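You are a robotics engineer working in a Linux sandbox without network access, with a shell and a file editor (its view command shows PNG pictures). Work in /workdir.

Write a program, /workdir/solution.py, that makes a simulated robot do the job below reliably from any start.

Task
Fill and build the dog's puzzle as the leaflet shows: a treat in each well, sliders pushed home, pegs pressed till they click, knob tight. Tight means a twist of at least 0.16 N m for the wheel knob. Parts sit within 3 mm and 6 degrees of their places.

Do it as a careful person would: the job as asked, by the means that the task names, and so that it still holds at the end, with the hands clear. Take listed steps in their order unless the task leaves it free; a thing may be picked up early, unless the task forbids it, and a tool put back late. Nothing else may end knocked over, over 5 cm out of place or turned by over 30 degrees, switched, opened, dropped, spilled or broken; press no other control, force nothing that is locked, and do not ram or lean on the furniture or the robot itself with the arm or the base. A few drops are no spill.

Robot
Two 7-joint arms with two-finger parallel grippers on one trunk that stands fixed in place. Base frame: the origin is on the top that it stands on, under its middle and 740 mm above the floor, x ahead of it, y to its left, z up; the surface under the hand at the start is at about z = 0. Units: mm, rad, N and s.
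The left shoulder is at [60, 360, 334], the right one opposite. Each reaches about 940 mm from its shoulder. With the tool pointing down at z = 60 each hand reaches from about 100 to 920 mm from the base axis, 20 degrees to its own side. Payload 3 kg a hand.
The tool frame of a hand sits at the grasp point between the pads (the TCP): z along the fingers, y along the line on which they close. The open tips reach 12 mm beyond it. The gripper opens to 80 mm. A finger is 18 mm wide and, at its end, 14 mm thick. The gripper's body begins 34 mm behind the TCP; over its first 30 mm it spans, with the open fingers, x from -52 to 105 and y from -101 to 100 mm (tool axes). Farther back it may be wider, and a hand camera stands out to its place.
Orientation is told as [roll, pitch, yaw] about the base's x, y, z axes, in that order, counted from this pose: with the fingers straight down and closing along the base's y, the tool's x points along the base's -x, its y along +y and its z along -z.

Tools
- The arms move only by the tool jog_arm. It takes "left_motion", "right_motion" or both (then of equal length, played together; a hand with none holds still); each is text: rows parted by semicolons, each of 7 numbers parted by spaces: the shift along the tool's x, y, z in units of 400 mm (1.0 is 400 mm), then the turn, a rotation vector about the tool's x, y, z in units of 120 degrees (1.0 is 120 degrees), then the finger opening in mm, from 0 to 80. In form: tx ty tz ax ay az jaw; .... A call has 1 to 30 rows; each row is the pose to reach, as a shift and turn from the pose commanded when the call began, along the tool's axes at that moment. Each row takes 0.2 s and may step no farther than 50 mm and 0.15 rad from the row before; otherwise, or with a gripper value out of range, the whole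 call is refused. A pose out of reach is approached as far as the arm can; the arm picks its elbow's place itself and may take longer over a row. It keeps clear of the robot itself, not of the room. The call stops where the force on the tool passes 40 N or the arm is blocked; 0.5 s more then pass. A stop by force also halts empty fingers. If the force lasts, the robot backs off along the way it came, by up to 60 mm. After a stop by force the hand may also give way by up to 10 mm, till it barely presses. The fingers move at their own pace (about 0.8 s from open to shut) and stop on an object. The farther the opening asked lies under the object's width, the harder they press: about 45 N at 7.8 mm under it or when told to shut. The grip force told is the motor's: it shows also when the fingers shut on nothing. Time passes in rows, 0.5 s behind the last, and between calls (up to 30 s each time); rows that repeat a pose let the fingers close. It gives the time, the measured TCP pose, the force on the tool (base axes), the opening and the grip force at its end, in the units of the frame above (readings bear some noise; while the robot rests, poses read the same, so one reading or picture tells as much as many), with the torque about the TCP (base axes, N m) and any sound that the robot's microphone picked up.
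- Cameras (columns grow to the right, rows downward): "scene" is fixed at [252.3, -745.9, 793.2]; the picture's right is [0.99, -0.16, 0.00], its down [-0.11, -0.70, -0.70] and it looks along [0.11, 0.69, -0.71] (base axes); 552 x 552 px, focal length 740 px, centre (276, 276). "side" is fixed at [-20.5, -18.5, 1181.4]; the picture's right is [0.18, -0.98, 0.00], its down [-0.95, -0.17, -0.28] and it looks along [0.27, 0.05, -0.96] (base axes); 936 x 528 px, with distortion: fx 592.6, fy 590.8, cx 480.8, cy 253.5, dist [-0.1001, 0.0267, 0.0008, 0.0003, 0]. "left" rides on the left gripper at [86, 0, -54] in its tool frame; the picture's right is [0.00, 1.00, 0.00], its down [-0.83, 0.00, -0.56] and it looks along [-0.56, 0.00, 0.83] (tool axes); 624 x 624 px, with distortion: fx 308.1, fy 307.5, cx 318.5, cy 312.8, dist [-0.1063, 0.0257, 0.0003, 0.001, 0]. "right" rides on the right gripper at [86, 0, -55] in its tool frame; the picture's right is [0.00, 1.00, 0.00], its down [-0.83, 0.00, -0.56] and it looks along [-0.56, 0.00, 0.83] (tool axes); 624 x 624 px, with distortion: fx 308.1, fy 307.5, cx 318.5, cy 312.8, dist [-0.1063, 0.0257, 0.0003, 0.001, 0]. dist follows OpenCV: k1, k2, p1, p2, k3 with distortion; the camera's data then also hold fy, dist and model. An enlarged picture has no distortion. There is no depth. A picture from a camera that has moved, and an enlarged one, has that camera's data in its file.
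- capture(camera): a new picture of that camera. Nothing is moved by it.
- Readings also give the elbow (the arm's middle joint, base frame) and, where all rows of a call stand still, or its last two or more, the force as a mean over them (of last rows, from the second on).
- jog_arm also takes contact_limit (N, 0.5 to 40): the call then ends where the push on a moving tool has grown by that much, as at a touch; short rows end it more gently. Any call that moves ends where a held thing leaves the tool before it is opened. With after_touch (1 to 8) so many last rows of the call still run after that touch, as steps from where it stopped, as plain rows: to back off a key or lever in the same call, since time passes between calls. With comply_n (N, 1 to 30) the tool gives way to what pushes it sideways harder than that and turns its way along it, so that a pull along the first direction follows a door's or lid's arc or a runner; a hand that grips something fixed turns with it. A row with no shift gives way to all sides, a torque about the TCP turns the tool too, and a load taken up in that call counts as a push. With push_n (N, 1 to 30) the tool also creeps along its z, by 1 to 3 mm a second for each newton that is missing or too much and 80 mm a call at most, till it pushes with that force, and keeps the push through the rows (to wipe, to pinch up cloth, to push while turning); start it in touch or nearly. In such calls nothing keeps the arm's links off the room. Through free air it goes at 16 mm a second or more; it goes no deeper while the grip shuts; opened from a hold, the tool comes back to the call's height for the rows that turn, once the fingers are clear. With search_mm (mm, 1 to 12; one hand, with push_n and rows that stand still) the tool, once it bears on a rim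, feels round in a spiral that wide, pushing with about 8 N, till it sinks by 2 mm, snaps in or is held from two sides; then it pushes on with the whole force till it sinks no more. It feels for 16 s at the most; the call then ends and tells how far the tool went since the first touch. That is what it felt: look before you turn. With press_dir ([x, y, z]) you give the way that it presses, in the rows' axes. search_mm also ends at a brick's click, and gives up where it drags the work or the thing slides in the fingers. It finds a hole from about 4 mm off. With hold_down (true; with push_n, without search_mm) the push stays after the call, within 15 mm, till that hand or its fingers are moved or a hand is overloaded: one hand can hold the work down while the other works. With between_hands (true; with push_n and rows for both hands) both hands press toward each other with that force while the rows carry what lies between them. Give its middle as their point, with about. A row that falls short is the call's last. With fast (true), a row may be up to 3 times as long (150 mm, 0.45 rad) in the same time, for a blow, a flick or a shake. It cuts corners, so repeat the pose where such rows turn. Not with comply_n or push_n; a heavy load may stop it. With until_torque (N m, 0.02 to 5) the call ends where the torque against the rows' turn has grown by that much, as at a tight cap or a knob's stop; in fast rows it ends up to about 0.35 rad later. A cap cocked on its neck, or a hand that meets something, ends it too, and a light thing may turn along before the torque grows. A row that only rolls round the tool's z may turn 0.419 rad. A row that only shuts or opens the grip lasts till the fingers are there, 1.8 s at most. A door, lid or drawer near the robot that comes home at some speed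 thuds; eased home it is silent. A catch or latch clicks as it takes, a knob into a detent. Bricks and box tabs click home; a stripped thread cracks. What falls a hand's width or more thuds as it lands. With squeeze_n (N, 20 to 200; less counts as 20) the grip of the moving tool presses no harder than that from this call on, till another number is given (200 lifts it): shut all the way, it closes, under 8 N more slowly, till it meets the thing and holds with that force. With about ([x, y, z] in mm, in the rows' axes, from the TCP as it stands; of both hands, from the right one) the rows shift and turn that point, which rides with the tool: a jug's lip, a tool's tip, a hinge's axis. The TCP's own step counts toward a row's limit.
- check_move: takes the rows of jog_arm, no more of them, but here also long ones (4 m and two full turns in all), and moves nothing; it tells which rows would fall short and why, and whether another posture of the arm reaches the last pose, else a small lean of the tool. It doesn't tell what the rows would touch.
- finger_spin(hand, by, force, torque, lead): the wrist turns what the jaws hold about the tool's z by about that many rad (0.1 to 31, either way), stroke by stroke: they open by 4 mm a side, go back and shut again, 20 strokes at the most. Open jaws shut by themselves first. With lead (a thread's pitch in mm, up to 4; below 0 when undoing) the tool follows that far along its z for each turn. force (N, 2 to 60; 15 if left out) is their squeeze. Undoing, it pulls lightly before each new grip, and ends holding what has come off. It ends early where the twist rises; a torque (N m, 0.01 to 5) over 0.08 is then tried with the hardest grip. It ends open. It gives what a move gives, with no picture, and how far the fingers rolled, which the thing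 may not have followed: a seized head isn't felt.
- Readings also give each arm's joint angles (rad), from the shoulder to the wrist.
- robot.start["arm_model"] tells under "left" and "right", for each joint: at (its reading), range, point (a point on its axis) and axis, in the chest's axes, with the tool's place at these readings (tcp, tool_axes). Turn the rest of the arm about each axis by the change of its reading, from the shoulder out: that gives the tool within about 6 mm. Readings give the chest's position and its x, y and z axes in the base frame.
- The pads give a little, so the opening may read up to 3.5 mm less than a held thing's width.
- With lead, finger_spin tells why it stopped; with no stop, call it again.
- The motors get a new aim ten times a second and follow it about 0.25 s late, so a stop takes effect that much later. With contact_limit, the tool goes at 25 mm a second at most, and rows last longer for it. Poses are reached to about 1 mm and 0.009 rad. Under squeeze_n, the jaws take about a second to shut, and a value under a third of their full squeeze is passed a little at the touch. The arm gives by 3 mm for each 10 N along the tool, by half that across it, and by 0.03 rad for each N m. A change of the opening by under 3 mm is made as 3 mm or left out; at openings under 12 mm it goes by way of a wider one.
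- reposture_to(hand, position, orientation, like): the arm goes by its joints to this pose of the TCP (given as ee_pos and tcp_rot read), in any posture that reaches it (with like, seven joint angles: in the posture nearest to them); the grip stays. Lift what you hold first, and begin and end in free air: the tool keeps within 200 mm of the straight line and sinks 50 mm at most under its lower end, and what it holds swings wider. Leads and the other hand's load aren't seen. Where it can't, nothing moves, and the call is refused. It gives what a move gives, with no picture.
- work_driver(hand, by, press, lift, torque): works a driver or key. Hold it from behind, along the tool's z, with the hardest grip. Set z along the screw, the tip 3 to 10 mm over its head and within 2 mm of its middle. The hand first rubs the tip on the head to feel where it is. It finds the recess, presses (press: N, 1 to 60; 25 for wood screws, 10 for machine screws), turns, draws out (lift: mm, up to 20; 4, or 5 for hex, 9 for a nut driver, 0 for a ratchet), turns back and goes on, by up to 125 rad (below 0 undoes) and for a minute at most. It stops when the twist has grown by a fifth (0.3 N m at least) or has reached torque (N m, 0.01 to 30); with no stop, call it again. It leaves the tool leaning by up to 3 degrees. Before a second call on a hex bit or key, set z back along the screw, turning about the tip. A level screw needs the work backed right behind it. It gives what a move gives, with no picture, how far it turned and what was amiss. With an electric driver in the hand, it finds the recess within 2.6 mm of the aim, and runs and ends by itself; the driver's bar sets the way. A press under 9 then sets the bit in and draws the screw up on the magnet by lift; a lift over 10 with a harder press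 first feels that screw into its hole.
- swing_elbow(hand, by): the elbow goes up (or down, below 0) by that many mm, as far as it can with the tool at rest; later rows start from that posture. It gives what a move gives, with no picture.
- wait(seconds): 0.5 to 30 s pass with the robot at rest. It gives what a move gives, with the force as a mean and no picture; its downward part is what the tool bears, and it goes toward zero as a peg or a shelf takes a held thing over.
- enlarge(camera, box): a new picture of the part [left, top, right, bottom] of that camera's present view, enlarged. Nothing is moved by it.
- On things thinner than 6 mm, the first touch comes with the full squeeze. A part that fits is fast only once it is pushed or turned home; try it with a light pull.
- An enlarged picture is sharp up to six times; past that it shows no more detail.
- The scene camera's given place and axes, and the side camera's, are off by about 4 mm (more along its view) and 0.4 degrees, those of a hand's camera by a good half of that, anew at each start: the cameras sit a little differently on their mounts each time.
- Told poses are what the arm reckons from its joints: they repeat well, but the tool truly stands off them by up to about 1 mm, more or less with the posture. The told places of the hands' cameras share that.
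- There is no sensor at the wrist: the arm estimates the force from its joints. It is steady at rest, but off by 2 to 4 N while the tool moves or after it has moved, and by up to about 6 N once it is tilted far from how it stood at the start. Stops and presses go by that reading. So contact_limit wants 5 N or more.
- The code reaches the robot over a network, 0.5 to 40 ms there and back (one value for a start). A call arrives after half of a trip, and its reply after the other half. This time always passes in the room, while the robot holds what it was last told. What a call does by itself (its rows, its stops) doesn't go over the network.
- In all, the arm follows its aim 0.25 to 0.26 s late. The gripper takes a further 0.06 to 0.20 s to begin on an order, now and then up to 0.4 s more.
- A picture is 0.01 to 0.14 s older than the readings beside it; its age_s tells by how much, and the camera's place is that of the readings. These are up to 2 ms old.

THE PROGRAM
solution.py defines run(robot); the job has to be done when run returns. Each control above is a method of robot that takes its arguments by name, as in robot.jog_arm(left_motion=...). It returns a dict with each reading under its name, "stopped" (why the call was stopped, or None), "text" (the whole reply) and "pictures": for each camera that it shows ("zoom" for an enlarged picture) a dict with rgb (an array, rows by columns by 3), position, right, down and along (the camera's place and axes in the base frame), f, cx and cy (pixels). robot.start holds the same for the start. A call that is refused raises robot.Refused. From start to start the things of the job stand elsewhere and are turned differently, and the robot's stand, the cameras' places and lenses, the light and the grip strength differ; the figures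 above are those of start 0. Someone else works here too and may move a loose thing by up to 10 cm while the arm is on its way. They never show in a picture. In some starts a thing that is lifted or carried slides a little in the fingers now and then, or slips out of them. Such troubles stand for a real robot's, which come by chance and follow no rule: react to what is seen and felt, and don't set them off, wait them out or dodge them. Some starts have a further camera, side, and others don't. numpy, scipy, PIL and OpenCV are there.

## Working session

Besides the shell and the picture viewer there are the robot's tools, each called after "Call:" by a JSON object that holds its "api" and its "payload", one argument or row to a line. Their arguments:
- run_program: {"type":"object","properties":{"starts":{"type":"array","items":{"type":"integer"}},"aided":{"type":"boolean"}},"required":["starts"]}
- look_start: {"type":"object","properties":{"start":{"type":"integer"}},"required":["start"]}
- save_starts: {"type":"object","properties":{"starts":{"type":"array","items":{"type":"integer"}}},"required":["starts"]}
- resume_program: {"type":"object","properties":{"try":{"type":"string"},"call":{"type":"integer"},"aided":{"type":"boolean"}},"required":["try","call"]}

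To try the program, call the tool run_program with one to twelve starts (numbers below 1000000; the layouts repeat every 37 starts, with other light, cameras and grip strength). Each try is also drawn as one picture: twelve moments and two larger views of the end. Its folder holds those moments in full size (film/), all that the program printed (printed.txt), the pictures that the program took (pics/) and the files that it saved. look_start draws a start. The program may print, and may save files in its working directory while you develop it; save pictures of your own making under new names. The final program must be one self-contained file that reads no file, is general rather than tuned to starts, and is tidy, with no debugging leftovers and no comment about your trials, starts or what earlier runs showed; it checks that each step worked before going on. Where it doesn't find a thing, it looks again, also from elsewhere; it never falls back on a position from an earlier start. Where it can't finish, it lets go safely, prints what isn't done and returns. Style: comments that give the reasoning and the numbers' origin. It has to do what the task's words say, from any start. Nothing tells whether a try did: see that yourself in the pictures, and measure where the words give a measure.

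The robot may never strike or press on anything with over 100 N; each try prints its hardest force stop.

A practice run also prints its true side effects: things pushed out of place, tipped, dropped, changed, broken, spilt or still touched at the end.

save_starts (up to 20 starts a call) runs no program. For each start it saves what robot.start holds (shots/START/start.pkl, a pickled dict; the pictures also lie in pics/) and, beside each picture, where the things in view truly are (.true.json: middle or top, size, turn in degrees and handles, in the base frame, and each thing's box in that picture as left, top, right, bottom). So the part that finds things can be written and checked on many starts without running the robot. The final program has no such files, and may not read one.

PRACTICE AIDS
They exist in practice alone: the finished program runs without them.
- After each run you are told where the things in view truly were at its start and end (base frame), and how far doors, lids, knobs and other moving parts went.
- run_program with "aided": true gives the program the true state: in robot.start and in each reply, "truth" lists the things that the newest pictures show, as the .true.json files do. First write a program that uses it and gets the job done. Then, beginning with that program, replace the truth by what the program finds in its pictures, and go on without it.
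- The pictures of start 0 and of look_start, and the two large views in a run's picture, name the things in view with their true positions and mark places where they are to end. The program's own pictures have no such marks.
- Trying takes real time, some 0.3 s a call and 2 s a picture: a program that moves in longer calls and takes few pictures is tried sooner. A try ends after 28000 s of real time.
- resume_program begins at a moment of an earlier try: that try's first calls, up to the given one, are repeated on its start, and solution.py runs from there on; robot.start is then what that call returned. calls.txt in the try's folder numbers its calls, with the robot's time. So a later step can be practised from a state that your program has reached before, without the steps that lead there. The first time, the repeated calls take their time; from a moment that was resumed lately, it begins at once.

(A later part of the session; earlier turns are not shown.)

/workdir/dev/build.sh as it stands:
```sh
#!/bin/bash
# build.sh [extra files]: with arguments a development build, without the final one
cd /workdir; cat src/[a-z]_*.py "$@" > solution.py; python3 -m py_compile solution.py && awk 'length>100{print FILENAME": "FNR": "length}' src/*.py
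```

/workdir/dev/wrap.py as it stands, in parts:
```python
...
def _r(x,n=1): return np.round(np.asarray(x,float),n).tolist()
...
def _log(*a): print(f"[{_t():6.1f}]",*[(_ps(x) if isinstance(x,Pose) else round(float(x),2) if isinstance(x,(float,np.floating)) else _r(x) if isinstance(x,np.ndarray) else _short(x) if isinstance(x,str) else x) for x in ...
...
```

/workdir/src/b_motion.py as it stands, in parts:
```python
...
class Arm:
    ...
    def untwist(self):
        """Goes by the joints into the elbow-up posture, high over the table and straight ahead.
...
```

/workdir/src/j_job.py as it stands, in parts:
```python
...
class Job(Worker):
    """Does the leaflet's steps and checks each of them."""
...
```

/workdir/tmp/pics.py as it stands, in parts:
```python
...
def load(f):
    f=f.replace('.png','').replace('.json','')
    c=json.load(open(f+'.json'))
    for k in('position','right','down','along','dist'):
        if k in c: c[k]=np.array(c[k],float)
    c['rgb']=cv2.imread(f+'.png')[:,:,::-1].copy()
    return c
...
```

```bash
cd /workdir && cat src/i_worker.py
```

```text
# ---------------------------------------------------------------------------------------------
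# Looking round, travelling, taking and setting down
# ---------------------------------------------------------------------------------------------

# TCP x, y (for the left hand), z and lean for looking over the table. A lean of 0.6 points the
# camera straight down. The first sees a whole half; the others see behind and between things.
LOOKOUTS = [(540, 370, 420, 0.45), (470, 600, 340, 0.5), (420, 0, 360, 0.35),
            (330, 620, 260, 0.75), (600, 150, 340, 0.3), (400, 60, 300, 0.75)]
# Heights to travel at, and insets (see Arm.corners). The knob's top is at 89, the leaflet's at 245.
AIRWAYS = [(0, 0), (90, 0), (130, 0), (180, 0), (130, 0.4), (260, 0), (260, 0.4), (330, 0.8)]
IN_THE_OPEN = np.array([420.0, 0.0, 0.0])  # away from the shoulders, the mast and the leaflet
SURE, LIKELY = 0.45, 0.3  # a part in plain view scores over 0.5, a look-alike up to 0.4
GUARD = 8.0  # N; the force reading is off by up to 4 N while the tool moves


class Worker:
    """Both hands, what they have seen, and the moves that every step is made of."""

    def __init__(self, robot):
        self.link = Link(robot)
        self.hands = [Hand(self.link, name) for name in ("left", "right")]
        self.active = self.hands[0]  # one hand works at a time, while the other is parked
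        self.scene = Scene()
        self.refused = []  # stances that turned out not to work

    def planner(self, *without):
        return Planner(self.scene, self.hands, self.refused, without)

    # Travelling

    def ways(self, hand, goal, lowest):
        """The corners of the ways that clear everything, the lowest first, or of the least bad."""
        if self.scene.board is None:
            yield hand.corners(goal, AIRWAYS[-1][0], 0)
            return
        relief = Relief(self.scene.bodies())
        points = [HAND_BODY, finger_points(0, max(hand.gap, 40))]
        points = np.vstack(points + ([np.vstack(hand.load.bodies())[::4]] if hand.load else []))
        if apart(hand.aim, goal.middle) > 150:  # things may have been moved into a long way
            lowest = max(lowest, 130)
        best, least = None, math.inf
        for height, inset in dict.fromkeys((max(z, lowest), inset) for z, inset in AIRWAYS):
            corners = hand.corners(goal, height, inset)
            positions, axes = map(np.array, zip(*hand.route(corners, 0.15)))
            # Fast rows cut corners, so the way needs more headroom than its ends have.
            ends = np.minimum(*(np.linalg.norm(positions - end, axis=1)
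                                for end in (hand.aim, goal.middle)))
            lack = relief.lowest(positions, axes, points)[1] + np.minimum(ends / 3, 15)
            fault = max(0, (lack - positions[:, 2]).max())
            fault += 30 * (hand.chain.solve(positions[::3], axes[::3])[1].min() < 0)
            if fault < least:
                best, least = corners, fault
            if not fault:
                yield corners
        if least:
            yield best

    def course(self, hand, goal, jaw, lowest, then):
        """Rows to the goal, and whether the robot can run them and go on to the poses after."""
        # Close to the other arm, short rows give the robot the time to swing its elbow clear.
        ends = hand.chain.solve([hand.aim, goal.middle], [hand.aim_axes, goal.axes])[0]
        pace = 0.25 if hand.chain.crowding(ends).any() else 0.7
        for corners in self.ways(hand, goal, lowest):
            poses = [(*pose, jaw) for pose in hand.route(corners, pace)]
            if abs(goal.axes[2, 1]) > 0.03:  # the route keeps the closing line level
                poses.append((goal.middle, goal.axes, jaw))
            if not hand.falls_short(poses + [(pose.middle, pose.axes, jaw) for pose in then]):
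                return poses, True
        return poses, False

    def fly(self, hand, goal, jaw=None, lowest=0, then=(), insist=False):
        """Goes to a pose through free air. Tells whether the robot can."""
        hand.raise_elbow()
        jaw = hand.jaw if jaw is None else jaw
        poses, possible = self.course(hand, goal, jaw, lowest, then)
        leaving = apart(hand.aim, goal.middle) > 100
        if (hand.twist > 0.7 and not possible) or (hand.twist > 1.5 and leaving):
            self.rise(hand, 180)
            self.rise(hand, 280, UP + level(heading(IN_THE_OPEN - hand.aim)))
            hand.untwist()
            hand.parked = False
            poses, possible = self.course(hand, goal, jaw, lowest, then)
        if possible or insist:
            hand.parked = False
            way = [(hand.aim, hand.aim_axes, jaw), *poses]
            stopped = hand.play(poses, fast=True)["stopped"]
            if stopped and not insist:
                reached = np.argmin([np.linalg.norm(pose[0] - hand.aim) for pose in way])
                for pose in way[:reached][:-3:-1]:  # two rows back, off whatever it has met
                    hand.go(*pose)
                raise Trouble(f"the {hand.name} hand was stopped on its way: {stopped}")
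        return possible

    def park(self, hand):
        """Out to its own side and above the leaflet, clear of the other arm."""
        if not hand.parked:
            goal = Pose(*hand.pose_at((420, 0.9 * hand.side, 350, 0, 0)))
            self.fly(hand, goal, lowest=200, insist=True)
            hand.parked = np.linalg.norm(hand.position - goal.middle) < 100

    def travel(self, hand, goal, jaw=None, lowest=0, then=()):
        self.park(self.hands[hand is self.hands[0]])
        self.active = hand
        return self.fly(hand, goal, jaw, lowest, then)

    def approach(self, stance, jaw=None):
        """Goes to the height above a stance. One that doesn't get there isn't tried again."""
        self.refused.append(stance)
        if not self.travel(stance.hand, stance.above, jaw, then=[stance.tool, *stance.onward]):
            return False
        self.refused.pop()
        return True

    def home_in(self, choose, look, jaw=None):
        """Goes above the chosen stance, looks and chooses anew, till the hand is above it already.

        Gives that stance, or None when there is none to choose.
        """
        looker = None
        for _ in range(30):
            stance = choose()
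            if stance is None or (stance.hand is looker and stance.is_near()):
                return stance
            if self.approach(stance, jaw):
                looker = stance.hand if look(stance.hand) else None
                if not looker:
                    self.refused.append(stance)
        return None

    def rise(self, hand, height, way=UP):
        if hand.aim[2] < height:
            hand.go(hand.aim + (height - hand.aim[2]) * way, step=35)

    def lower(self, stance, clear):
        """Comes down into a stance, feeling its way below the clear height.

        Gives how far above it the hand stays. Guarded rows run at 25 mm/s, so with the arm's
        lag and give a touch ends below 35 N.
        """
        hand, tool = stance.hand, stance.tool
        poses = hand.straight(stance.at(hand.aim[2]), tool.axes)
        clear = hand.aim[2] if stance.slanting else np.clip(clear, tool.middle[2] + 5, hand.aim[2])
        heights = np.linspace(hand.aim[2], clear, math.ceil((hand.aim[2] - clear) / 25) + 1)
        poses += [(stance.at(height), tool.axes, hand.jaw) for height in heights[1:]]
        if hand.play(poses)["stopped"] or OUT_OF_REACH == hand.go(
                tool.middle, tool.axes, step=5, touching=True, contact_limit=GUARD)["stopped"]:
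            self.refused.append(stance)
            raise Trouble(f"the {hand.name} hand can't come down there")
        return hand.position[2] - tool.middle[2]

    # Looking

    def lookout(self, hand, number, shift=0.0):
        x, y, z, lean = LOOKOUTS[number]
        goal = Pose(np.array([x - shift, hand.side * y, z]), attitude(0, lean))
        return self.travel(hand, goal, 80, lowest=min(z, 330))

    def viewpoint(self, point, unlike=()):
        """Brings a camera to look steeply down on a point, from close by and from a new side."""
        axes = [attitude(yaw, lean) for yaw in YAWS for lean in (0.3, 0.6)]

        def choose():
            planner, places = self.planner(), [point + 25 * UP] * len(axes)
            return handiest(
                stance for hand in self.hands
                for stance in filter(None, planner.stances(hand, places, axes, 0, 50, 80))
                if all(apart(stance.above.to_base(hand.seat), eye) > 60 for eye in unlike))

        if not self.home_in(choose, lambda hand: True, jaw=50):
            raise Impasse("no hand gets a close view")
        return self.active

    def over_board(self, hand):
        """200 mm above the board a camera sees all of it."""
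        away = self.scene.board.middle - hand.chain.shoulder
        radius = np.clip(math.hypot(*away[:2]), 380, 720)
        for shy in (0, 30, 60):  # a radius nearer the middle of the reach, should the arm balk
            goal = hand.pose_at((radius + np.sign(550 - radius) * shy, heading(away), 200, 0, 0))
            if self.travel(hand, Pose(*goal), None if hand.load else 80, lowest=200):
                break

    def get_bearings(self, attempt):
        """Gauges both cameras and finds the table, the board, the obstacles and the parts."""
        views = []
        for hand, number in zip([*self.hands, self.hands[1]], (0, 0, 2)):
            if not self.lookout(hand, number, shift=25.0 * (attempt % 4)):
                raise Trouble(f"the {hand.name} hand doesn't get a view of the table")
            views.append(hand.look(gauge=number == 0))
        self.scene.find_table(views)
        self.scene.find_board(views)
        self.scene.find_fixtures(views)
        self.take_stock(self.active, views[-1])
        for hand in self.hands[::-1]:
            for number in (0, 1):
                if self.lookout(hand, number):
                    self.take_stock(hand, hand.look())
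        for hand in self.hands:  # parts close to the mast and the shoulders
            for number in (5, 3):
                if any(map(self.scene.missing, KINDS.values())) and self.lookout(hand, number):
                    self.take_stock(hand, hand.look())

    def take_stock(self, hand, view, on_board=False, least=SURE):
        """Forgets what is gone from a view, and looks closely at what may be a missing part."""
        scene = self.scene
        scene.forget_gone(view)
        if on_board:
            scene.note_fallen_treats(view)
        for kind in KINDS.values():
            places = scene.sightings(view, kind, on_board) if scene.missing(kind) > 0 else []
            for place in places[:scene.missing(kind) + 2]:
                if scene.missing(kind) > 0:
                    thing = locate(hand.zoom(view, place, kind.shape), kind, place,
                                   scene.floors(place), least)
                    if thing and not scene.twin(thing):
                        scene.loose.append(thing)

    def search(self, kind, thorough):
        """Looks from more and more places, and on the board too, till one more such part shows."""
        missing = self.scene.missing(kind)

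        def shows_one(hand, least=SURE):
            self.take_stock(hand, hand.look(), True, least)
            return self.scene.missing(kind) < missing

        if shows_one(self.active):
            return
        self.over_board(self.active)
        with contextlib.suppress(Trouble):  # were it moved, its parts would pass for loose ones
            self.see_board(self.active)
        if shows_one(self.active):
            return
        rounds = [((0, 2, 1), SURE), ((3, 4, 5), SURE), ((0, 2), LIKELY)]
        for numbers, least in rounds if thorough else rounds[:1]:
            for hand in sorted(self.hands, key=lambda hand: hand.parked):
                if any(self.lookout(hand, number) and shows_one(hand, least) for number in numbers):
                    return

    def see_board(self, hand):
        """Measures the board with this hand's camera, which cancels most of the arm's error.

        Gives the view, or None if the hand had to go up to find the board again. A good fit
        scores about 0.8; a weak one counts only if it confirms what is known.
        """
        scene, view = self.scene, hand.look()
        board, score = scene.fit_board([view], scene.board, hand.covers())
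        change = board.seen_from(scene.board)
        confirms = np.linalg.norm(change.middle) < 2.5 and abs(change.yaw) < 0.02
        if score > (0.35 if confirms else 0.5):
            scene.board = board
            return view
        self.over_board(hand)
        scene.find_board([hand.look()], hand.covers())
        return None

    def see_load(self, hand, view):
        """Measures how the load sits, as it can slide and turn. Tells whether it was seen."""
        thing, y = hand.carried, hand.axes[:, 1]
        shape, zoom = thing.kind.shape, hand.zoom(view, thing.pose.middle, thing.kind.shape)
        # A treat is soft: it shows as thin as the pads stand apart, which give by 0.8 mm.
        thinner = max(0, 1 - (hand.gap + 0.8) / hand.width) if shape is TREAT else 0
        squash = np.eye(3) - thinner * np.outer(y, y)
        before = Pose(thing.pose.middle, squash @ thing.pose.axes)
        sight = unit(before.middle - view.camera.middle)
        across = shifts(2 * np.cross(y, sight), 0.4 * y)
        pose, score = fit([zoom], shape, before, across, (3, 1.5))
        # Its depth and tilt hardly show, so they are changed only for a plainly better fit.
        deep = across + shifts(3 * sight)
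        free = deep + swings(0.1 * y)
        trials = [(pose, deep), (pose, free)]
        if np.linalg.norm(pose.middle - before.middle) > 1.5 or score < 0.5:
            trials += [(before.moved(np.r_[-slide * UP, swing * y]), free)
                       for slide, swing in ((5, 0), (0, 0.3), (0, -0.3))]
        for start, freedom in trials:
            trial = fit([zoom], shape, start, freedom, (5, 1.5))
            pose, score = trial if trial[1] > score + 0.04 else (pose, score)
        if score > 0.25:
            axes = Rotation.from_matrix(np.linalg.solve(squash, pose.axes)).as_matrix()
            hand.load = Thing(thing.kind, Pose(pose.middle, axes).seen_from(hand.tool))
        return score > 0.25

    def see_again(self, hand, thing):
        view = hand.look()
        self.take_stock(hand, view)
        if thing in self.scene.loose:
            self.scene.loose.remove(thing)
            place = thing.pose.middle
            seen = locate(hand.zoom(view, place, thing.kind.shape), thing.kind, place,
                          self.scene.floors(place), LIKELY, thing.pose)
            if seen and not self.scene.twin(seen):
                thing.pose = seen.pose
                self.scene.loose.append(thing)
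                return
        raise Trouble(f"the {thing.kind.name} is no longer where it was seen")

    # Taking and setting down

    def take(self, thing, goal):
        """Picks a thing up, for a goal if it has one. Gives the hand, and any stopover."""
        looker = None  # the hand that has just had a close look at the thing
        for _ in range(80):
            planner = self.planner(thing)
            plan = (goal and planner.plan(thing, goal)) or planner.rescue(thing)
            if not plan:
                if looker:
                    break
                looker = self.viewpoint(thing.pose.middle)
            elif plan.grip.hand is not looker or not plan.grip.is_near():
                if not self.approach(plan.grip, min(80, plan.grip.width + APPROACH)):
                    continue
                looker = plan.grip.hand
            else:
                self.grip(plan, thing)
                return looker, plan.stop
            try:
                self.see_again(looker, thing)
            except Trouble:  # it has been moved, or else it can't be seen from here
                self.refused += [plan.grip] if plan else []
                raise
        raise Impasse(f"no hand can take the {thing.kind.name} where it lies")

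    def grip(self, plan, thing):
        stance, hand, name = plan.grip, plan.grip.hand, thing.kind.name
        hand.jaw = min(80, stance.width + APPROACH)
        short = self.lower(stance, thing.top + 20)
        self.scene.loose.remove(thing)
        if short > 2:
            self.refused.append(stance)
            self.rise(hand, stance.hover, stance.way_out)
            raise Trouble(f"the fingers met something on their way down to the {name}")
        # A treat is food: it gets the lightest squeeze that there is.
        hand.go(jaw=0, touching=True, squeeze_n=20 if name == "treat" else 40)
        gap = hand.gap
        hand.width = max(gap, stance.width)
        # The pads give by up to 3.5 mm; any other opening means a miss or a wrong hold.
        if not (-4 < gap - stance.width < 1.5 if plan.square else gap > 10):
            self.refused.append(stance)
            self.let_go(stance)
            raise Trouble(f"the fingers stopped at {gap:.0f} mm, not on the {name}")
        middle = hand.tool.to_own(thing.pose.middle) * [1, 0, 1]  # closing has centred it
        hand.load = Thing(thing.kind, Pose(middle, stance.tool.axes.T @ thing.pose.axes))
        self.rise(hand, stance.hover + 10, stance.way_out)

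    def bring(self, hand, goal_now, on_board):
        """Carries the load to above its goal and gives the stance to put it there."""
        name = hand.load.kind.name

        def choose():
            planner, terms = self.planner(), (hand, hand.load, hand.width, goal_now())
            return handiest(planner.puts(*terms) or planner.puts(*terms, eased=True))

        def look(_hand):
            view = self.see_board(hand) if on_board else hand.look()
            if view and not self.see_load(hand, view) and on_board:
                raise Misfit(f"the {name} is not made out between the fingers")
            return view

        put = self.home_in(choose, look)
        if not put:
            raise Misfit(f"the {name} can't be put there as it is held")
        return put

    def let_go(self, stance):
        hand = stance.hand
        hand.load = None
        hand.go(jaw=min(80, hand.width + RELEASE), touching=True)
        self.rise(hand, stance.hover, stance.way_out)

    def set_down(self, hand, planned=None):
        """Puts the load on the table: at its planned stopover, else wherever and however it can."""
        kind = hand.load.kind
        stops = list(self.planner().stopovers(kind, math.pi, hand.position))
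        stops += [replace(stop, slack=15, slop=math.pi, leans=(0, 0)) for stop in stops]
        for stop in filter(None, [planned, *stops]):
            with contextlib.suppress(Misfit):
                put = self.bring(hand, lambda stop=stop: stop, on_board=False)
                break
        else:
            raise Trouble(f"there is no place to set the {kind.name} down")
        self.lower(put, put.tool.middle[2] + 15)
        pose = hand.carried.pose
        axes = pose.axes if stop.tilt else turn_z(pose.yaw if kind.period else 0)
        self.let_go(put)
        thing = Thing(kind, kind.resting(pose.middle, axes, 0))
        self.scene.loose.append(thing)
        self.see_again(hand, thing)
        return thing

    def make_room(self, thing):
        """Moves a part aside, if one keeps the hands from this thing."""
        def distance(other):
            return apart(other.pose.middle, thing.pose.middle)

        near = sorted((other for other in self.scene.loose if 0 < distance(other) < 150),
                      key=distance)
        for count, other in enumerate(near, 1):
            if self.planner(thing, *near[:count]).rescue(thing):
                self.set_down(*self.take(other, None))
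                return

    def recover(self):
        """After trouble, frees the hand at work and lifts it straight up out of harm's way."""
        hand = self.active
        hand.track()
        if not hand.load and hand.gap > hand.jaw + 5:
            hand.go(jaw=min(80, hand.gap + RELEASE), touching=True)
        self.rise(hand, 160)
```

```bash
cd /workdir && ls runs | tail -12; find runs -name state.pkl | head; grep -n "untwist" runs/044_start789/log.txt | cut -c1-200; sed -n 410,424p runs/044_start789/calls.txt | cut -c1-160
```

```text
042_start765
042_start772
042_start775
043_start759
044_start759
044_start788
044_start789
044_start790
044_start795
044_start800
044_start806
044_start813
runs/043_start759/state.pkl
283:[ 586.6]   untwist right [-0.0, -1.5, 1.6, 2.9, 0.7, 0.6, -2.2]
294:[ 601.0]   untwisted [-0.0, -1.5, -0.0, 1.8, 0.7, 0.7, 0.0]
2335:[1159.6]   untwist right [2.9, -1.7, 0.3, 1.9, 1.5, 2.7, -0.6]
2346:[1177.5]   untwisted [-0.0, -0.3, 0.0, 1.8, 0.1, 1.6, 0.0]
410 573.5 s jog_arm
411 580.3 s jog_arm
412 581.2 s jog_arm
413 582.3 s jog_arm
414 582.3 s capture
415 582.4 s enlarge
416 583.4 s swing_elbow
417 583.5 s check_move
418 584.4 s jog_arm
419 586.6 s jog_arm
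420 588.2 s reposture_to
421 589.6 s reposture_to
422 591.0 s reposture_to
423 593.1 s reposture_to
424 595.0 s reposture_to
```

```bash
cd /workdir && cat src/j_job.py
```

```text
# ---------------------------------------------------------------------------------------------
# The leaflet's steps
# ---------------------------------------------------------------------------------------------

TRIES = 12
KNOB_TORQUE = 0.25  # N m: the 0.16 asked for, and half as much again for the reading's error
KNOB_RUN = 2 * math.pi * 8 / KNOB_PITCH  # rad, from the thread's start down to the collar
KNOB_SPIN = 7.5  # rad a call: three strokes of the wrist
HANDLE = 13.0  # from a slider's middle to the end of its handle


class Job(Worker):
    """Does the leaflet's steps and checks each of them."""

    def __init__(self, robot):
        super().__init__(robot)
        self.mishaps = (Trouble, robot.Refused, np.linalg.LinAlgError, cv2.error)
        self.fast = set()  # the places whose parts were felt to go on, in or under something
        self.screwed = 0.0  # how far the knob has been turned on its thread
        self.nudges = Counter()  # how often each treat has been drawn toward its well's middle
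        self.done, self.doubtful = set(), set()

    # Putting a part in

    def goal(self, place, attempt):
        board, shape = self.scene.board, place.kind.shape
        goal = Goal(board.to_base(place.entry), board.yaw if place.kind.period else None)
        if shape is TREAT:
            # The fingers don't fit into a well, so a treat is let go in the well's mouth, or
            # between the lips of a channel, and falls the rest. It lands in the middle only
            # if it is level then, and if the camera has had its top in sight.
            goal.slack, goal.give, goal.leans = BOARD_TOP + 8 - WELL_FLOOR, 0.12, (-0.3, 1.1)
            goal.either_end = attempt > 2  # better on its head than not in the well at all
        elif shape is PEG:
            goal.slack = 1.5
        elif shape is KNOB:  # the wrist has to turn it about its own axis
            goal.leans, goal.slop, goal.give, goal.screwed = (0, 0), 0.04, 0.02, True
        return goal

    def fetch(self, place, attempt):
        """Gives a hand that holds the place's part in a way that suits the place."""
        if self.active.load:
            return self.active
        kind, goal = place.kind, self.goal(place, attempt)
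        things = [thing for thing in self.scene.loose if thing.kind is kind]
        if not things:
            raise Trouble(f"no {kind.name} is to be seen")
        plans = [self.planner(thing).plan(thing, goal, direct_only=True) for thing in things]
        thing = things[np.argmin([plan.cost if plan else math.inf for plan in plans])]
        for _ in range(4):
            try:
                hand, stop = self.take(thing, goal)
            except Impasse:
                self.make_room(thing)
                raise
            if stop is None:
                return hand
            thing = self.set_down(hand, stop)
        raise Trouble(f"the {kind.name} can't be turned the right way")

    def insert(self, hand, place, attempt):
        put = self.bring(hand, lambda: self.goal(place, attempt), on_board=True)
        shape, seat = place.kind.shape, put.tool.middle[2]
        if shape is KNOB and np.linalg.norm(hand.load.pose.middle[:2]) > 2.5:
            raise Misfit("the knob sits too far off the wrist's axis")
        short = self.lower(put, seat + max(0, place.rim - hand.load.carried_by(put.tool).foot) + 4)
        # A treat that touches the rim would tumble. A slider may hang a few degrees askew, yet
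        # be well down between its 6.5 mm rails.
        allowed = 1.2 if shape is TREAT else 3.2 if shape is SLIDER else 2.0
        # Where a part has met the rim, a light push in a spiral finds the way in. That would
        # dent a treat, and it can turn the wheel, which therefore gets a new look first. The
        # knob goes only 3 mm over the post, too little to tell, so it always feels its way.
        if shape is KNOB or (short > allowed - 0.5 and shape is not TREAT
                             and (shape is not WHEEL or attempt)):
            hand.go(hold=1, push_n=8, search_mm=3.5, press_dir=(hand.aim_axes.T @ -UP).tolist())
            short = hand.position[2] - seat
        if short > allowed:
            raise Trouble(f"the {place.kind.name} stays {short:.1f} mm above its seat")
        self.scene.placed[place.name], hand.load = place.thing(place.entry), None
        if shape is KNOB:  # half a turn makes the thread take before the fingers let go
            self.screwed = hand.spin(math.pi, KNOB_TORQUE)[0]
        elif shape in (WHEEL, COLLAR):
            self.fast.add(place.name)
        self.let_go(put)

    # Checking a part

    def stands_proud(self, place):
        """Whether a peg or the knob has yet to go down; its height is open till then."""
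        return self.scene.placed[place.name].foot > place.home[2] + 1

    def likeliest(self, place, view):
        """The part's pose by colour, along what freedom it has in its place; None if not found."""
        pose, kind = self.scene.placed[place.name].pose, place.kind
        twists, materials = [np.zeros(6)], kind.materials
        points = kind.shape.rings[-1] * [0.75, 0.75, 1]
        if kind.shape is WHEEL:  # the board and a treat show through its window
            twists = [np.r_[0, 0, 0, 0.05 * step * UP] for step in range(-63, 63)]
            points = 0.8 * WHEEL.window + 0.2 * WHEEL.window.mean(0)
            materials = ("teal", "black", *SHADED_TREAT)
        elif kind.shape is SLIDER:
            twists = [np.r_[0, y - pose.middle[1], 0, 0, 0, 0] for y in range(-70, 64, 2)]
            points = 0.85 * SLIDER.hull[::8]
        poses = [pose.moved(twist).carried_by(self.scene.board) for twist in twists]
        shares = share(view, np.array([pose.to_base(points) for pose in poses]), *materials)
        best = np.argmax(shares - 0.001 * np.abs(twists) @ [1, 1, 1, WINDOW, WINDOW, WINDOW])
        return poses[best] if shares[best] > 0.3 else None

    def inspect(self, place, hand, view, covers):
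        """The part's pose in the board's frame, if this view shows it in its place."""
        scene, shape = self.scene, place.kind.shape
        believed = scene.placed[place.name].pose
        freedom = shifts(2 * X_AXIS, 2 * Y_AXIS) + (swings(0.1 * UP) if shape is SLIDER else [])
        if shape is TREAT:  # only its top shows in the well
            pose, score = fit([view], shape, believed.carried_by(scene.board), freedom, (5, 2),
                              covers, above=TREAT_TOP - 0.5)
            pose = pose.seen_from(scene.board) if score > 0.4 else believed
            return pose if scene.shows_treat(view, place) else None
        start = self.likeliest(place, view)
        if not start:
            return None
        zoom = hand.zoom(view, start.middle, shape)
        pose, score = fit([zoom], shape, start, freedom, (5, 2), covers, above=BOARD_TOP + 0.5)
        if shape is WHEEL:
            pose = fit_window(zoom, pose, covers)[0]
        pose = pose.seen_from(scene.board)
        # A part that sits too high also seems shifted, by half as much, to a slanting camera.
        off = np.linalg.norm((pose.middle - believed.middle)[:1 if shape is SLIDER else 2])
        return pose if score > 0.3 and off < (6 if self.stands_proud(place) else 2.5) else None

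    def measure(self, place):
        """The part's pose in the board's frame, or None if two clear views don't show it there."""
        scene, shape = self.scene, place.kind.shape
        thing = scene.placed[place.name]
        face = thing.pose.to_base(WHEEL.window if shape is WHEEL else 0.75 * shape.rings[-1])
        hand, eyes, misses = self.active, [], 0
        while misses < 2:
            if len(eyes) > 5:
                raise Trouble(f"the {place.name} is hidden from all sides")
            middle = scene.board.to_base(face.mean(0))
            sight = hand.eye - middle
            if eyes or not np.linalg.norm(sight[:2]) < sight[2] < 280:
                hand = self.viewpoint(middle, eyes)
            eyes.append(hand.eye)
            view, covers = self.see_board(hand), scene.higher_than(thing.top)
            if view and view.shows(scene.board.to_base(face), covers) > 0.7:
                pose = self.inspect(place, hand, view, covers)
                if pose:
                    return pose
                misses += 1
        return None

    def check(self, place):
        """The part's pose in the board's frame. One that isn't there has to be searched for,
        unless it is held fast: to pull at that would lift the board."""
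        pose = self.measure(place)
        self.doubtful.discard(place.name)
        if not pose and place.name not in self.fast:
            del self.scene.placed[place.name]
            raise Trouble(f"the {place.name} is not seen in its place")
        if not pose:
            self.doubtful.add(place.name)
        return pose or self.scene.placed[place.name].pose

    # Bringing a part home

    def reach_with_fingers(self, place, ways, jaw=0):
        """Brings the fingers above the start of the best of the straight ways over a part.

        ways() gives the TCP's starts, its ends and the tool's axes, where the board now is.
        Only what rises over the board's top is kept clear of, so a fingertip may go into a well.
        """
        def choose():
            planner, (*ends, axes) = self.planner(self.scene.placed[place.name]), ways()
            planner.relief = Relief(body for body in planner.bodies if body[:, 2].max() > BOARD_TOP)
            pairs = [pair for hand in self.hands for pair in
                     zip(*(planner.stances(hand, row, axes, jaw, jaw, 0.5) for row in ends))]
            return handiest(replace(start, cost=start.cost + end.cost, onward=(end.tool,))
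                            for start, end in pairs if start and end)

        stance = self.home_in(choose, self.see_board, jaw)
        if not stance:
            raise Impasse(f"no hand reaches the {place.name}")
        return stance, stance.onward[0].middle

    def centre_treat(self, place, seen):
        """Draws a treat that has bounced against its well's wall back to the middle.

        One finger fits into the well. The open hand is rolled, so that the other finger passes
        over the rails and the lower one bears with its outer edge. On the treat's leading side
        that edge would tip it, so those directions are left out.
        """
        off = (seen.middle - place.home) * [1, 1, 0]

        def ways():
            board = self.scene.board
            sides = [(side, board.yaw + yaw) for side in (-1, 1) for yaw in YAWS
                     if level(yaw + side * math.pi / 2) @ unit(off) > -0.75]
            axes = np.array([attitude(yaw) @ turn(side * 0.25 * X_AXIS) for side, yaw in sides])
            # This point of the tip centres the leaning finger in the well. Its edge lies 1.4 mm
            # lower, which by the arm's give presses on the treat with about 4 N.
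            tips = np.array([(0, side * 48.5, 12) for side, _ in sides])
            top = board.to_base([*place.home[:2], TREAT_TOP])
            middles = top - np.einsum("nij,nj->ni", axes, tips)
            return middles + board.axes @ off / 2, middles - board.axes @ off / 2, axes

        self.nudges[place.name] += 1
        start, end = self.reach_with_fingers(place, ways, jaw=80)
        if self.lower(start, start.tool.middle[2] + 25) < 4:  # else it stands on the well's rim
            start.hand.go(end, step=1, touching=True)
        self.rise(start.hand, start.hover)

    def push_home(self, place, seen):
        """Pushes a slider by its handle from behind, which leaves it free to follow its rails."""
        x, tips = place.home[0], BOARD_TOP + 14.5  # over the lips, and 12 mm down the handle

        def ways():
            board = self.scene.board
            axes = np.array([attitude(board.yaw + quarter * math.pi / 2, lean)
                             for quarter in range(4) for lean in GRIP_LEANS[[0, 1, 2, 3, 6]]])
            pads = np.einsum("nij,mj->nmi", axes, box((-9, 9), (-14, 14), spread(-9, 12)))
            heights = tips - pads[..., 2].min(1)
            bearing = pads[..., 2] + heights[:, None] < BOARD_TOP + SLIDER.height
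            lead = np.where(bearing, pads @ board.axes[:, 1], -np.inf).max(1)
            return *(board.to_base(np.column_stack([0 * lead + x, y - HANDLE - lead, heights]))
                     for y in (seen.middle[1] - 5, SLIDER_HOME)), axes

        start, end = self.reach_with_fingers(place, ways)
        hand, forward = start.hand, self.scene.board.axes[:, 1]
        if self.lower(start, start.tool.middle[2] + 18) > 2:
            raise Trouble(f"the fingers met something behind the {place.name}")
        self.fast.add(place.name)
        # The board itself slides at 8 N, so the last stretch is slow and ends at a touch.
        if apart(start.tool.middle, end) > 8:
            hand.go(end - 4 * forward, step=5, touching=True, contact_limit=GUARD)
        hand.go(end + 1.2 * forward, step=1, touching=True, contact_limit=5)
        reached = SLIDER_HOME + min(0, (hand.position - end) @ forward)
        self.scene.placed[place.name] = place.thing((x, reached, BOARD_TOP))
        hand.go(hand.aim - 5 * forward)
        self.rise(hand, start.hover)

    def press_home(self, place):
        """Presses a peg on its top till it clicks."""
        def ways():
            leans = np.tile(GRIP_LEANS[:3], len(YAWS))
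            axes = np.array([attitude(YAWS[k // 3], lean) for k, lean in enumerate(leans)])
            tips = np.array([[-9.0 * (lean > 0), 0, 12] for lean in leans])  # what touches first
            top = self.scene.board.to_base(place.entry + PEG.height * UP)
            start = top - np.einsum("nij,nj->ni", axes, tips)
            return start + 2 * UP, start - 6 * UP, axes

        start, end = self.reach_with_fingers(place, ways)
        hand = start.hand
        if self.lower(start, start.tool.middle[2] + 12) > 2:
            raise Trouble(f"the {place.name} stands too high to be in its hole")
        # The arm gives under the push, so each deeper aim adds about 6 N, up to the 40 N stop.
        # It also slips aside, which cocks the peg: the aim yields to that, at 1.5 mm for 10 N.
        aim, idle = end.copy(), hand.force
        for _ in range(8):
            reply = hand.go(aim, step=1.5, touching=True)
            clicked = "snap" in reply["text"]
            if clicked or reply["stopped"]:
                break
            aim = aim + np.clip(0.15 * (hand.force - idle), -1, 1) * [1, 1, 0] - 2.5 * UP
        # A peg that is down, without the click being heard now, has clicked before.
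        if clicked or hand.position[2] < end[2] + 2:
            self.scene.placed[place.name] = place.thing(place.home)
        else:  # it stands askew, and may yield to a push from another side
            self.refused.append(start)
        if clicked:
            self.fast.add(place.name)
        self.rise(hand, start.hover)

    def regrip(self, place, foot):
        """Brings open fingers straight down past the knob, round a part that is on the post."""
        stack = [thing for thing in self.scene.placed.values()
                 if apart(thing.pose.middle, POST) < 5 and thing.foot > place.home[2] - 1]

        def choose():
            grips = self.planner(*stack).grips(place.thing(foot).carried_by(self.scene.board))
            return min((grip for grip in grips if grip.tool.axes[2, 2] < -0.999),
                       key=lambda grip: grip.cost + grip.cramp, default=None)

        grip = self.home_in(choose, self.see_board, jaw=2 * KNOB.radius + APPROACH)
        if not grip:
            raise Impasse(f"no hand reaches the {place.name} from straight above")
        if self.lower(grip, POST_TOP + 35) > 2:
            raise Trouble(f"the fingers met something beside the {place.name}")
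        grip.hand.width = 2 * KNOB.radius + 2
        return grip

    def turn_wheel(self, place, seen):
        grip = self.regrip(place, place.home)
        hand = grip.hand
        hand.go(jaw=0, touching=True, squeeze_n=20)
        hand.go(axes=turn_z(-seen.yaw) @ hand.aim_axes, touching=True)
        self.let_go(grip)

    def tighten(self, place):
        """Screws the knob down its thread till the twist rises.

        One that gets stiff before half of its run sits askew, and one that never does has not
        taken the thread: either is taken off again.
        """
        grip = self.regrip(place, np.mean([place.home, place.entry], 0))
        hand, stiff = grip.hand, False
        hand.go(touching=True, squeeze_n=200)  # the last turn needs the hardest grip
        while not stiff and self.screwed < 1.5 * KNOB_RUN:
            self.screwed += KNOB_SPIN  # counted beforehand, should the call be broken off
            rolled, stiff = hand.spin(KNOB_SPIN, KNOB_TORQUE)
            self.screwed += max(rolled, 0 if stiff else math.pi) - KNOB_SPIN
        if stiff and self.screwed > KNOB_RUN / 2:
            self.scene.placed[place.name] = place.thing(place.home)
            self.fast.add(place.name)
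            self.let_go(grip)
            return
        for _ in range(4):
            self.screwed = max(0.0, self.screwed - abs(hand.spin(-31.0, 2 * KNOB_TORQUE)[0]))
            if hand.gap < grip.width + 1:  # undoing ends with the fingers shut on what came off
                knob = self.scene.placed.pop(place.name).carried_by(self.scene.board)
                hand.load, hand.jaw = Thing(knob.kind, knob.pose.seen_from(hand.tool)), 0.0
                raise Misfit("the knob did not run down its thread")
        raise Trouble("the knob neither gets tight nor comes off")

    def correction(self, place, seen):
        """What a part that is on the board still needs, or None."""
        shape = place.kind.shape
        # Of the 3 mm allowed, about 1 mm is left for the camera's error.
        if shape is TREAT and apart(seen.middle, place.home) > 2.1:
            if self.nudges[place.name] < 4:
                return lambda: self.centre_treat(place, seen)
            print(f"{place.name}: it lies in its well, but stays off the middle")
        if shape is SLIDER and seen.middle[1] < SLIDER_HOME - 1.8:
            return lambda: self.push_home(place, seen)
        if shape is WHEEL and abs(seen.yaw) > 0.05:  # half of the 6 degrees allowed
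            return lambda: self.turn_wheel(place, seen)
        if self.stands_proud(place):
            return lambda: self.press_home(place) if shape is PEG else self.tighten(place)
        return None

    # The whole job

    def fill(self, place, attempt):
        """One step of the leaflet, taken up wherever an earlier attempt left it."""
        scene, kind = self.scene, place.kind
        if attempt == TRIES // 2 and not self.active.load:  # something may have been misread
            scene.loose.clear()
            self.get_bearings(1)
        if place.name not in scene.placed and not self.active.load:
            at_hand = any(thing.kind is kind for thing in scene.loose)
            if not at_hand or (attempt and scene.missing(kind) > 0):  # one may have been dropped
                self.search(kind, thorough=not at_hand)
        if place.name not in scene.placed:
            self.insert(self.fetch(place, attempt), place, attempt)
        for _ in range(3):
            correction = self.correction(place, self.check(place))
            if not correction:
                return
            correction()
        raise Trouble(f"the {place.name} is not home yet")

    def persist(self, what, step):
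        """Runs a step till it works, and tells if it did. Each new attempt looks anew."""
        for attempt in range(TRIES):
            if attempt % 4 == 0:  # what the arms refuse depends on the posture they come from
                self.refused.clear()
            try:
                step(attempt)
                return True
            except Impasse as trouble:
                print(f"{what}: {trouble}")
                self.refused.clear()
                self.tidy_up(unload=False, park=attempt % 2 == 1)
            except self.mishaps as trouble:
                print(f"{what}: {trouble}")
                self.tidy_up(unload=isinstance(trouble, Misfit) or attempt % 3 == 2)
        return False

    def tidy_up(self, unload, park=False):
        for _ in range(3):
            try:
                self.recover()
                if unload and self.active.load:
                    self.set_down(self.active)
                if park:
                    self.park(self.active)
                return
            except self.mishaps as trouble:
                print(trouble)

    def work(self):
        """Goes through the leaflet, then looks once more at all that can still be seen."""
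        if not self.persist("looking round", self.get_bearings):
            return
        in_sight = [place for place in PLACES if place.kind.shape not in (TREAT, COLLAR)]
        for place in PLACES + in_sight:
            self.done.discard(place.name)
            if self.persist(place.name, lambda attempt, place=place: self.fill(place, attempt)):
                self.done.add(place.name)
            elif place.name not in self.fast:  # the later steps would shut a gap in
                return

    def withdraw(self):
        self.tidy_up(unload=True)
        for hand in sorted(self.hands, key=lambda hand: hand is not self.active):
            with contextlib.suppress(*self.mishaps):
                self.park(hand)

    def report(self):
        left = [place.name for place in PLACES if place.name not in self.done]
        print("Not done: " + ", ".join(left) if left else "The puzzle is filled and built.")
        if self.doubtful:
            print("Felt to go home, but not seen there: " + ", ".join(sorted(self.doubtful)))


def run(robot):
    job = Job(robot)
    try:
        job.work()
    finally:
        job.withdraw()
        job.report()
```

```bash
cd /workdir && python3 - <<'E'
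import pickle
s=pickle.load(open('runs/043_start759/state.pkl','rb'))
print(list(s.keys()))
E
cat > dev/t_ut.py <<'E'
def MAIN(robot):
    job=Job(robot)
    hand=job.hands[1]
    _log('TWISTED',hand.name,_r(hand.joints),hand.position,hand.twist)
    try: hand.untwist()
    except Trouble as t: print(t)
    print('to',_r(hand.joints),hand.position,hand.twist)
E
dev/build.sh dev/wrap.py dev/t_ut.py | tail -3
```

```text
['stopped', 'text', 'clock', 'left_ee_pos', 'left_tcp_rot', 'left_contact_force', 'left_ft_torque', 'left_finger_gap', 'left_finger_force', 'left_joint angles', 'left_elbow', 'right_ee_pos', 'right_tcp_rot', 'right_contact_force', 'right_ft_torque', 'right_finger_gap', 'right_finger_force', 'right_joint angles', 'right_elbow', "right joints allow a turn about the tool's z of", 'the right forearm leant on something, up to 25 N', 'chest position', 'chest axes', 'stops so far', 'stopped in row 7 (right hand)', 'arm_model']
```

Call:
{"api": "resume_program", "payload": {
  "try": "044_start789",
  "call": 419,
  "aided": true
}}

```text
start 789: the program ran to its end; ended at 604 s after 14 calls; force stops 0; side effects: none; picture: runs/045_start789/film.png
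truly, at the start (base frame, mm): puzzle board middle [362.0, -134.0, 37.0], turned 1.0 degrees; round dog treat middle [190.0, 191.0, 8.0], turned -71.0 degrees; round dog treat middle [175.0, 302.0, 8.0], turned 35.0 degrees; round dog treat middle [507.0, 233.0, 8.0], turned 95.0 degrees; round dog treat middle [461.0, 207.0, 8.0], turned 52.0 degrees; round dog treat middle [334.0, 24.0, 8.0], turned -19.0 degrees; round dog treat middle [75.0, -4.0, 8.0], turned -90.0 degrees; round dog treat middle [134.0, -38.0, 8.0], turned 33.0 degrees; round dog treat middle [122.0, 250.0, 8.0], turned 5.0 degrees; window wheel middle [499.0, 72.0, 11.0], turned -75.0 degrees; wheel collar middle [468.0, 290.0, 5.0], turned 116.0 degrees; puzzle slider middle [619.0, -410.0, 14.0], turned 113.0 degrees; puzzle slider middle [546.0, -292.0, 14.0], turned -58.0 degrees; red cone middle [300.0, -463.0, 21.0], turned -5.0 degrees; yellow cone middle [167.0, -543.0, 21.0], turned -30.0 degrees; blue cone middle [416.0, -460.0, 21.0], turned 51.0 degrees
truly, at the end (base frame, mm): puzzle board middle [357.0, -126.0, 37.0], turned 3.0 degrees; round dog treat middle [475.0, -60.0, 16.0], turned -2.0 degrees; round dog treat middle [308.0, -191.0, 16.0], turned 23.0 degrees; round dog treat middle [329.0, -103.0, 16.0], turned 111.0 degrees; round dog treat middle [383.0, -100.0, 16.0], turned 8.0 degrees; round dog treat middle [355.0, -55.0, 16.0], turned -18.0 degrees; round dog treat middle [415.0, -188.0, 16.0], turned 1.0 degrees; round dog treat middle [237.0, -70.0, 16.0], turned 64.0 degrees; round dog treat middle [361.0, -190.0, 16.0], turned 66.0 degrees; window wheel middle [356.0, -86.0, 42.0], turned 2.0 degrees; wheel collar middle [356.0, -86.0, 58.0], turned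 72.0 degrees; puzzle slider middle [472.0, -58.0, 45.0], turned -177.0 degrees; puzzle slider middle [236.0, -69.0, 45.0], turned 3.0 degrees; red cone middle [300.0, -463.0, 21.0], turned -5.0 degrees; yellow cone middle [167.0, -543.0, 21.0], turned -30.0 degrees; blue cone middle [416.0, -460.0, 21.0], turned 51.0 degrees
to [-0.0, -0.3, 0.0, 1.8, 0.0, 1.6, 0.0] [ 529.5 -352.8  553.8] 0.016
 t 604.2
```

```bash
cd /workdir && dev/build.sh && python3 -m pyflakes solution.py 2>&1 | head; grep -n -i -E "truth|pickle|open\(|imwrite|imread|np\.(load|save)|TODO|debug|earlier run|trial[s ]|start [0-9]" solution.py | head -20; grep -n "print(" solution.py; cp solution.py tmp/solution_clean_0910.py
```

```text
python3.13: No module named pyflakes
767:            trial = fit(views, BOARD, start, LEVEL_FREEDOM, (8, 3), covers)
768:            best = trial if trial[1] > best[1] + 0.02 else best
1072:    centre, trials = centroid(patch), []
1079:        trials.append((overlap(thing.outline(view), patch), thing))
1081:    trials[first:] = sorted(trials[first:], key=lambda trial: -trial[0])
1082:    trials = trials[:17 if kind.shape in (TREAT, KNOB) else 8]  # their outlines tell little
1084:        trials.insert(1, (0, Thing(kind, replace(known))))
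1086:    for _, thing in trials:
2055:        trials = [(pose, deep), (pose, free)]
2057:            trials += [(before.moved(np.r_[-slide * UP, swing * y]), free)
2059:        for start, freedom in trials:
2060:            trial = fit([zoom], shape, start, freedom, (5, 1.5))
2061:            pose, score = trial if trial[1] > score + 0.04 else (pose, score)
2526:            print(f"{place.name}: it lies in its well, but stays off the middle")
2565:                print(f"{what}: {trouble}")
2569:                print(f"{what}: {trouble}")
2583:                print(trouble)
2605:        print("Not done: " + ", ".join(left) if left else "The puzzle is filled and built.")
2607:            print("Felt to go home, but not seen there: " + ", ".join(sorted(self.doubtful)))
```

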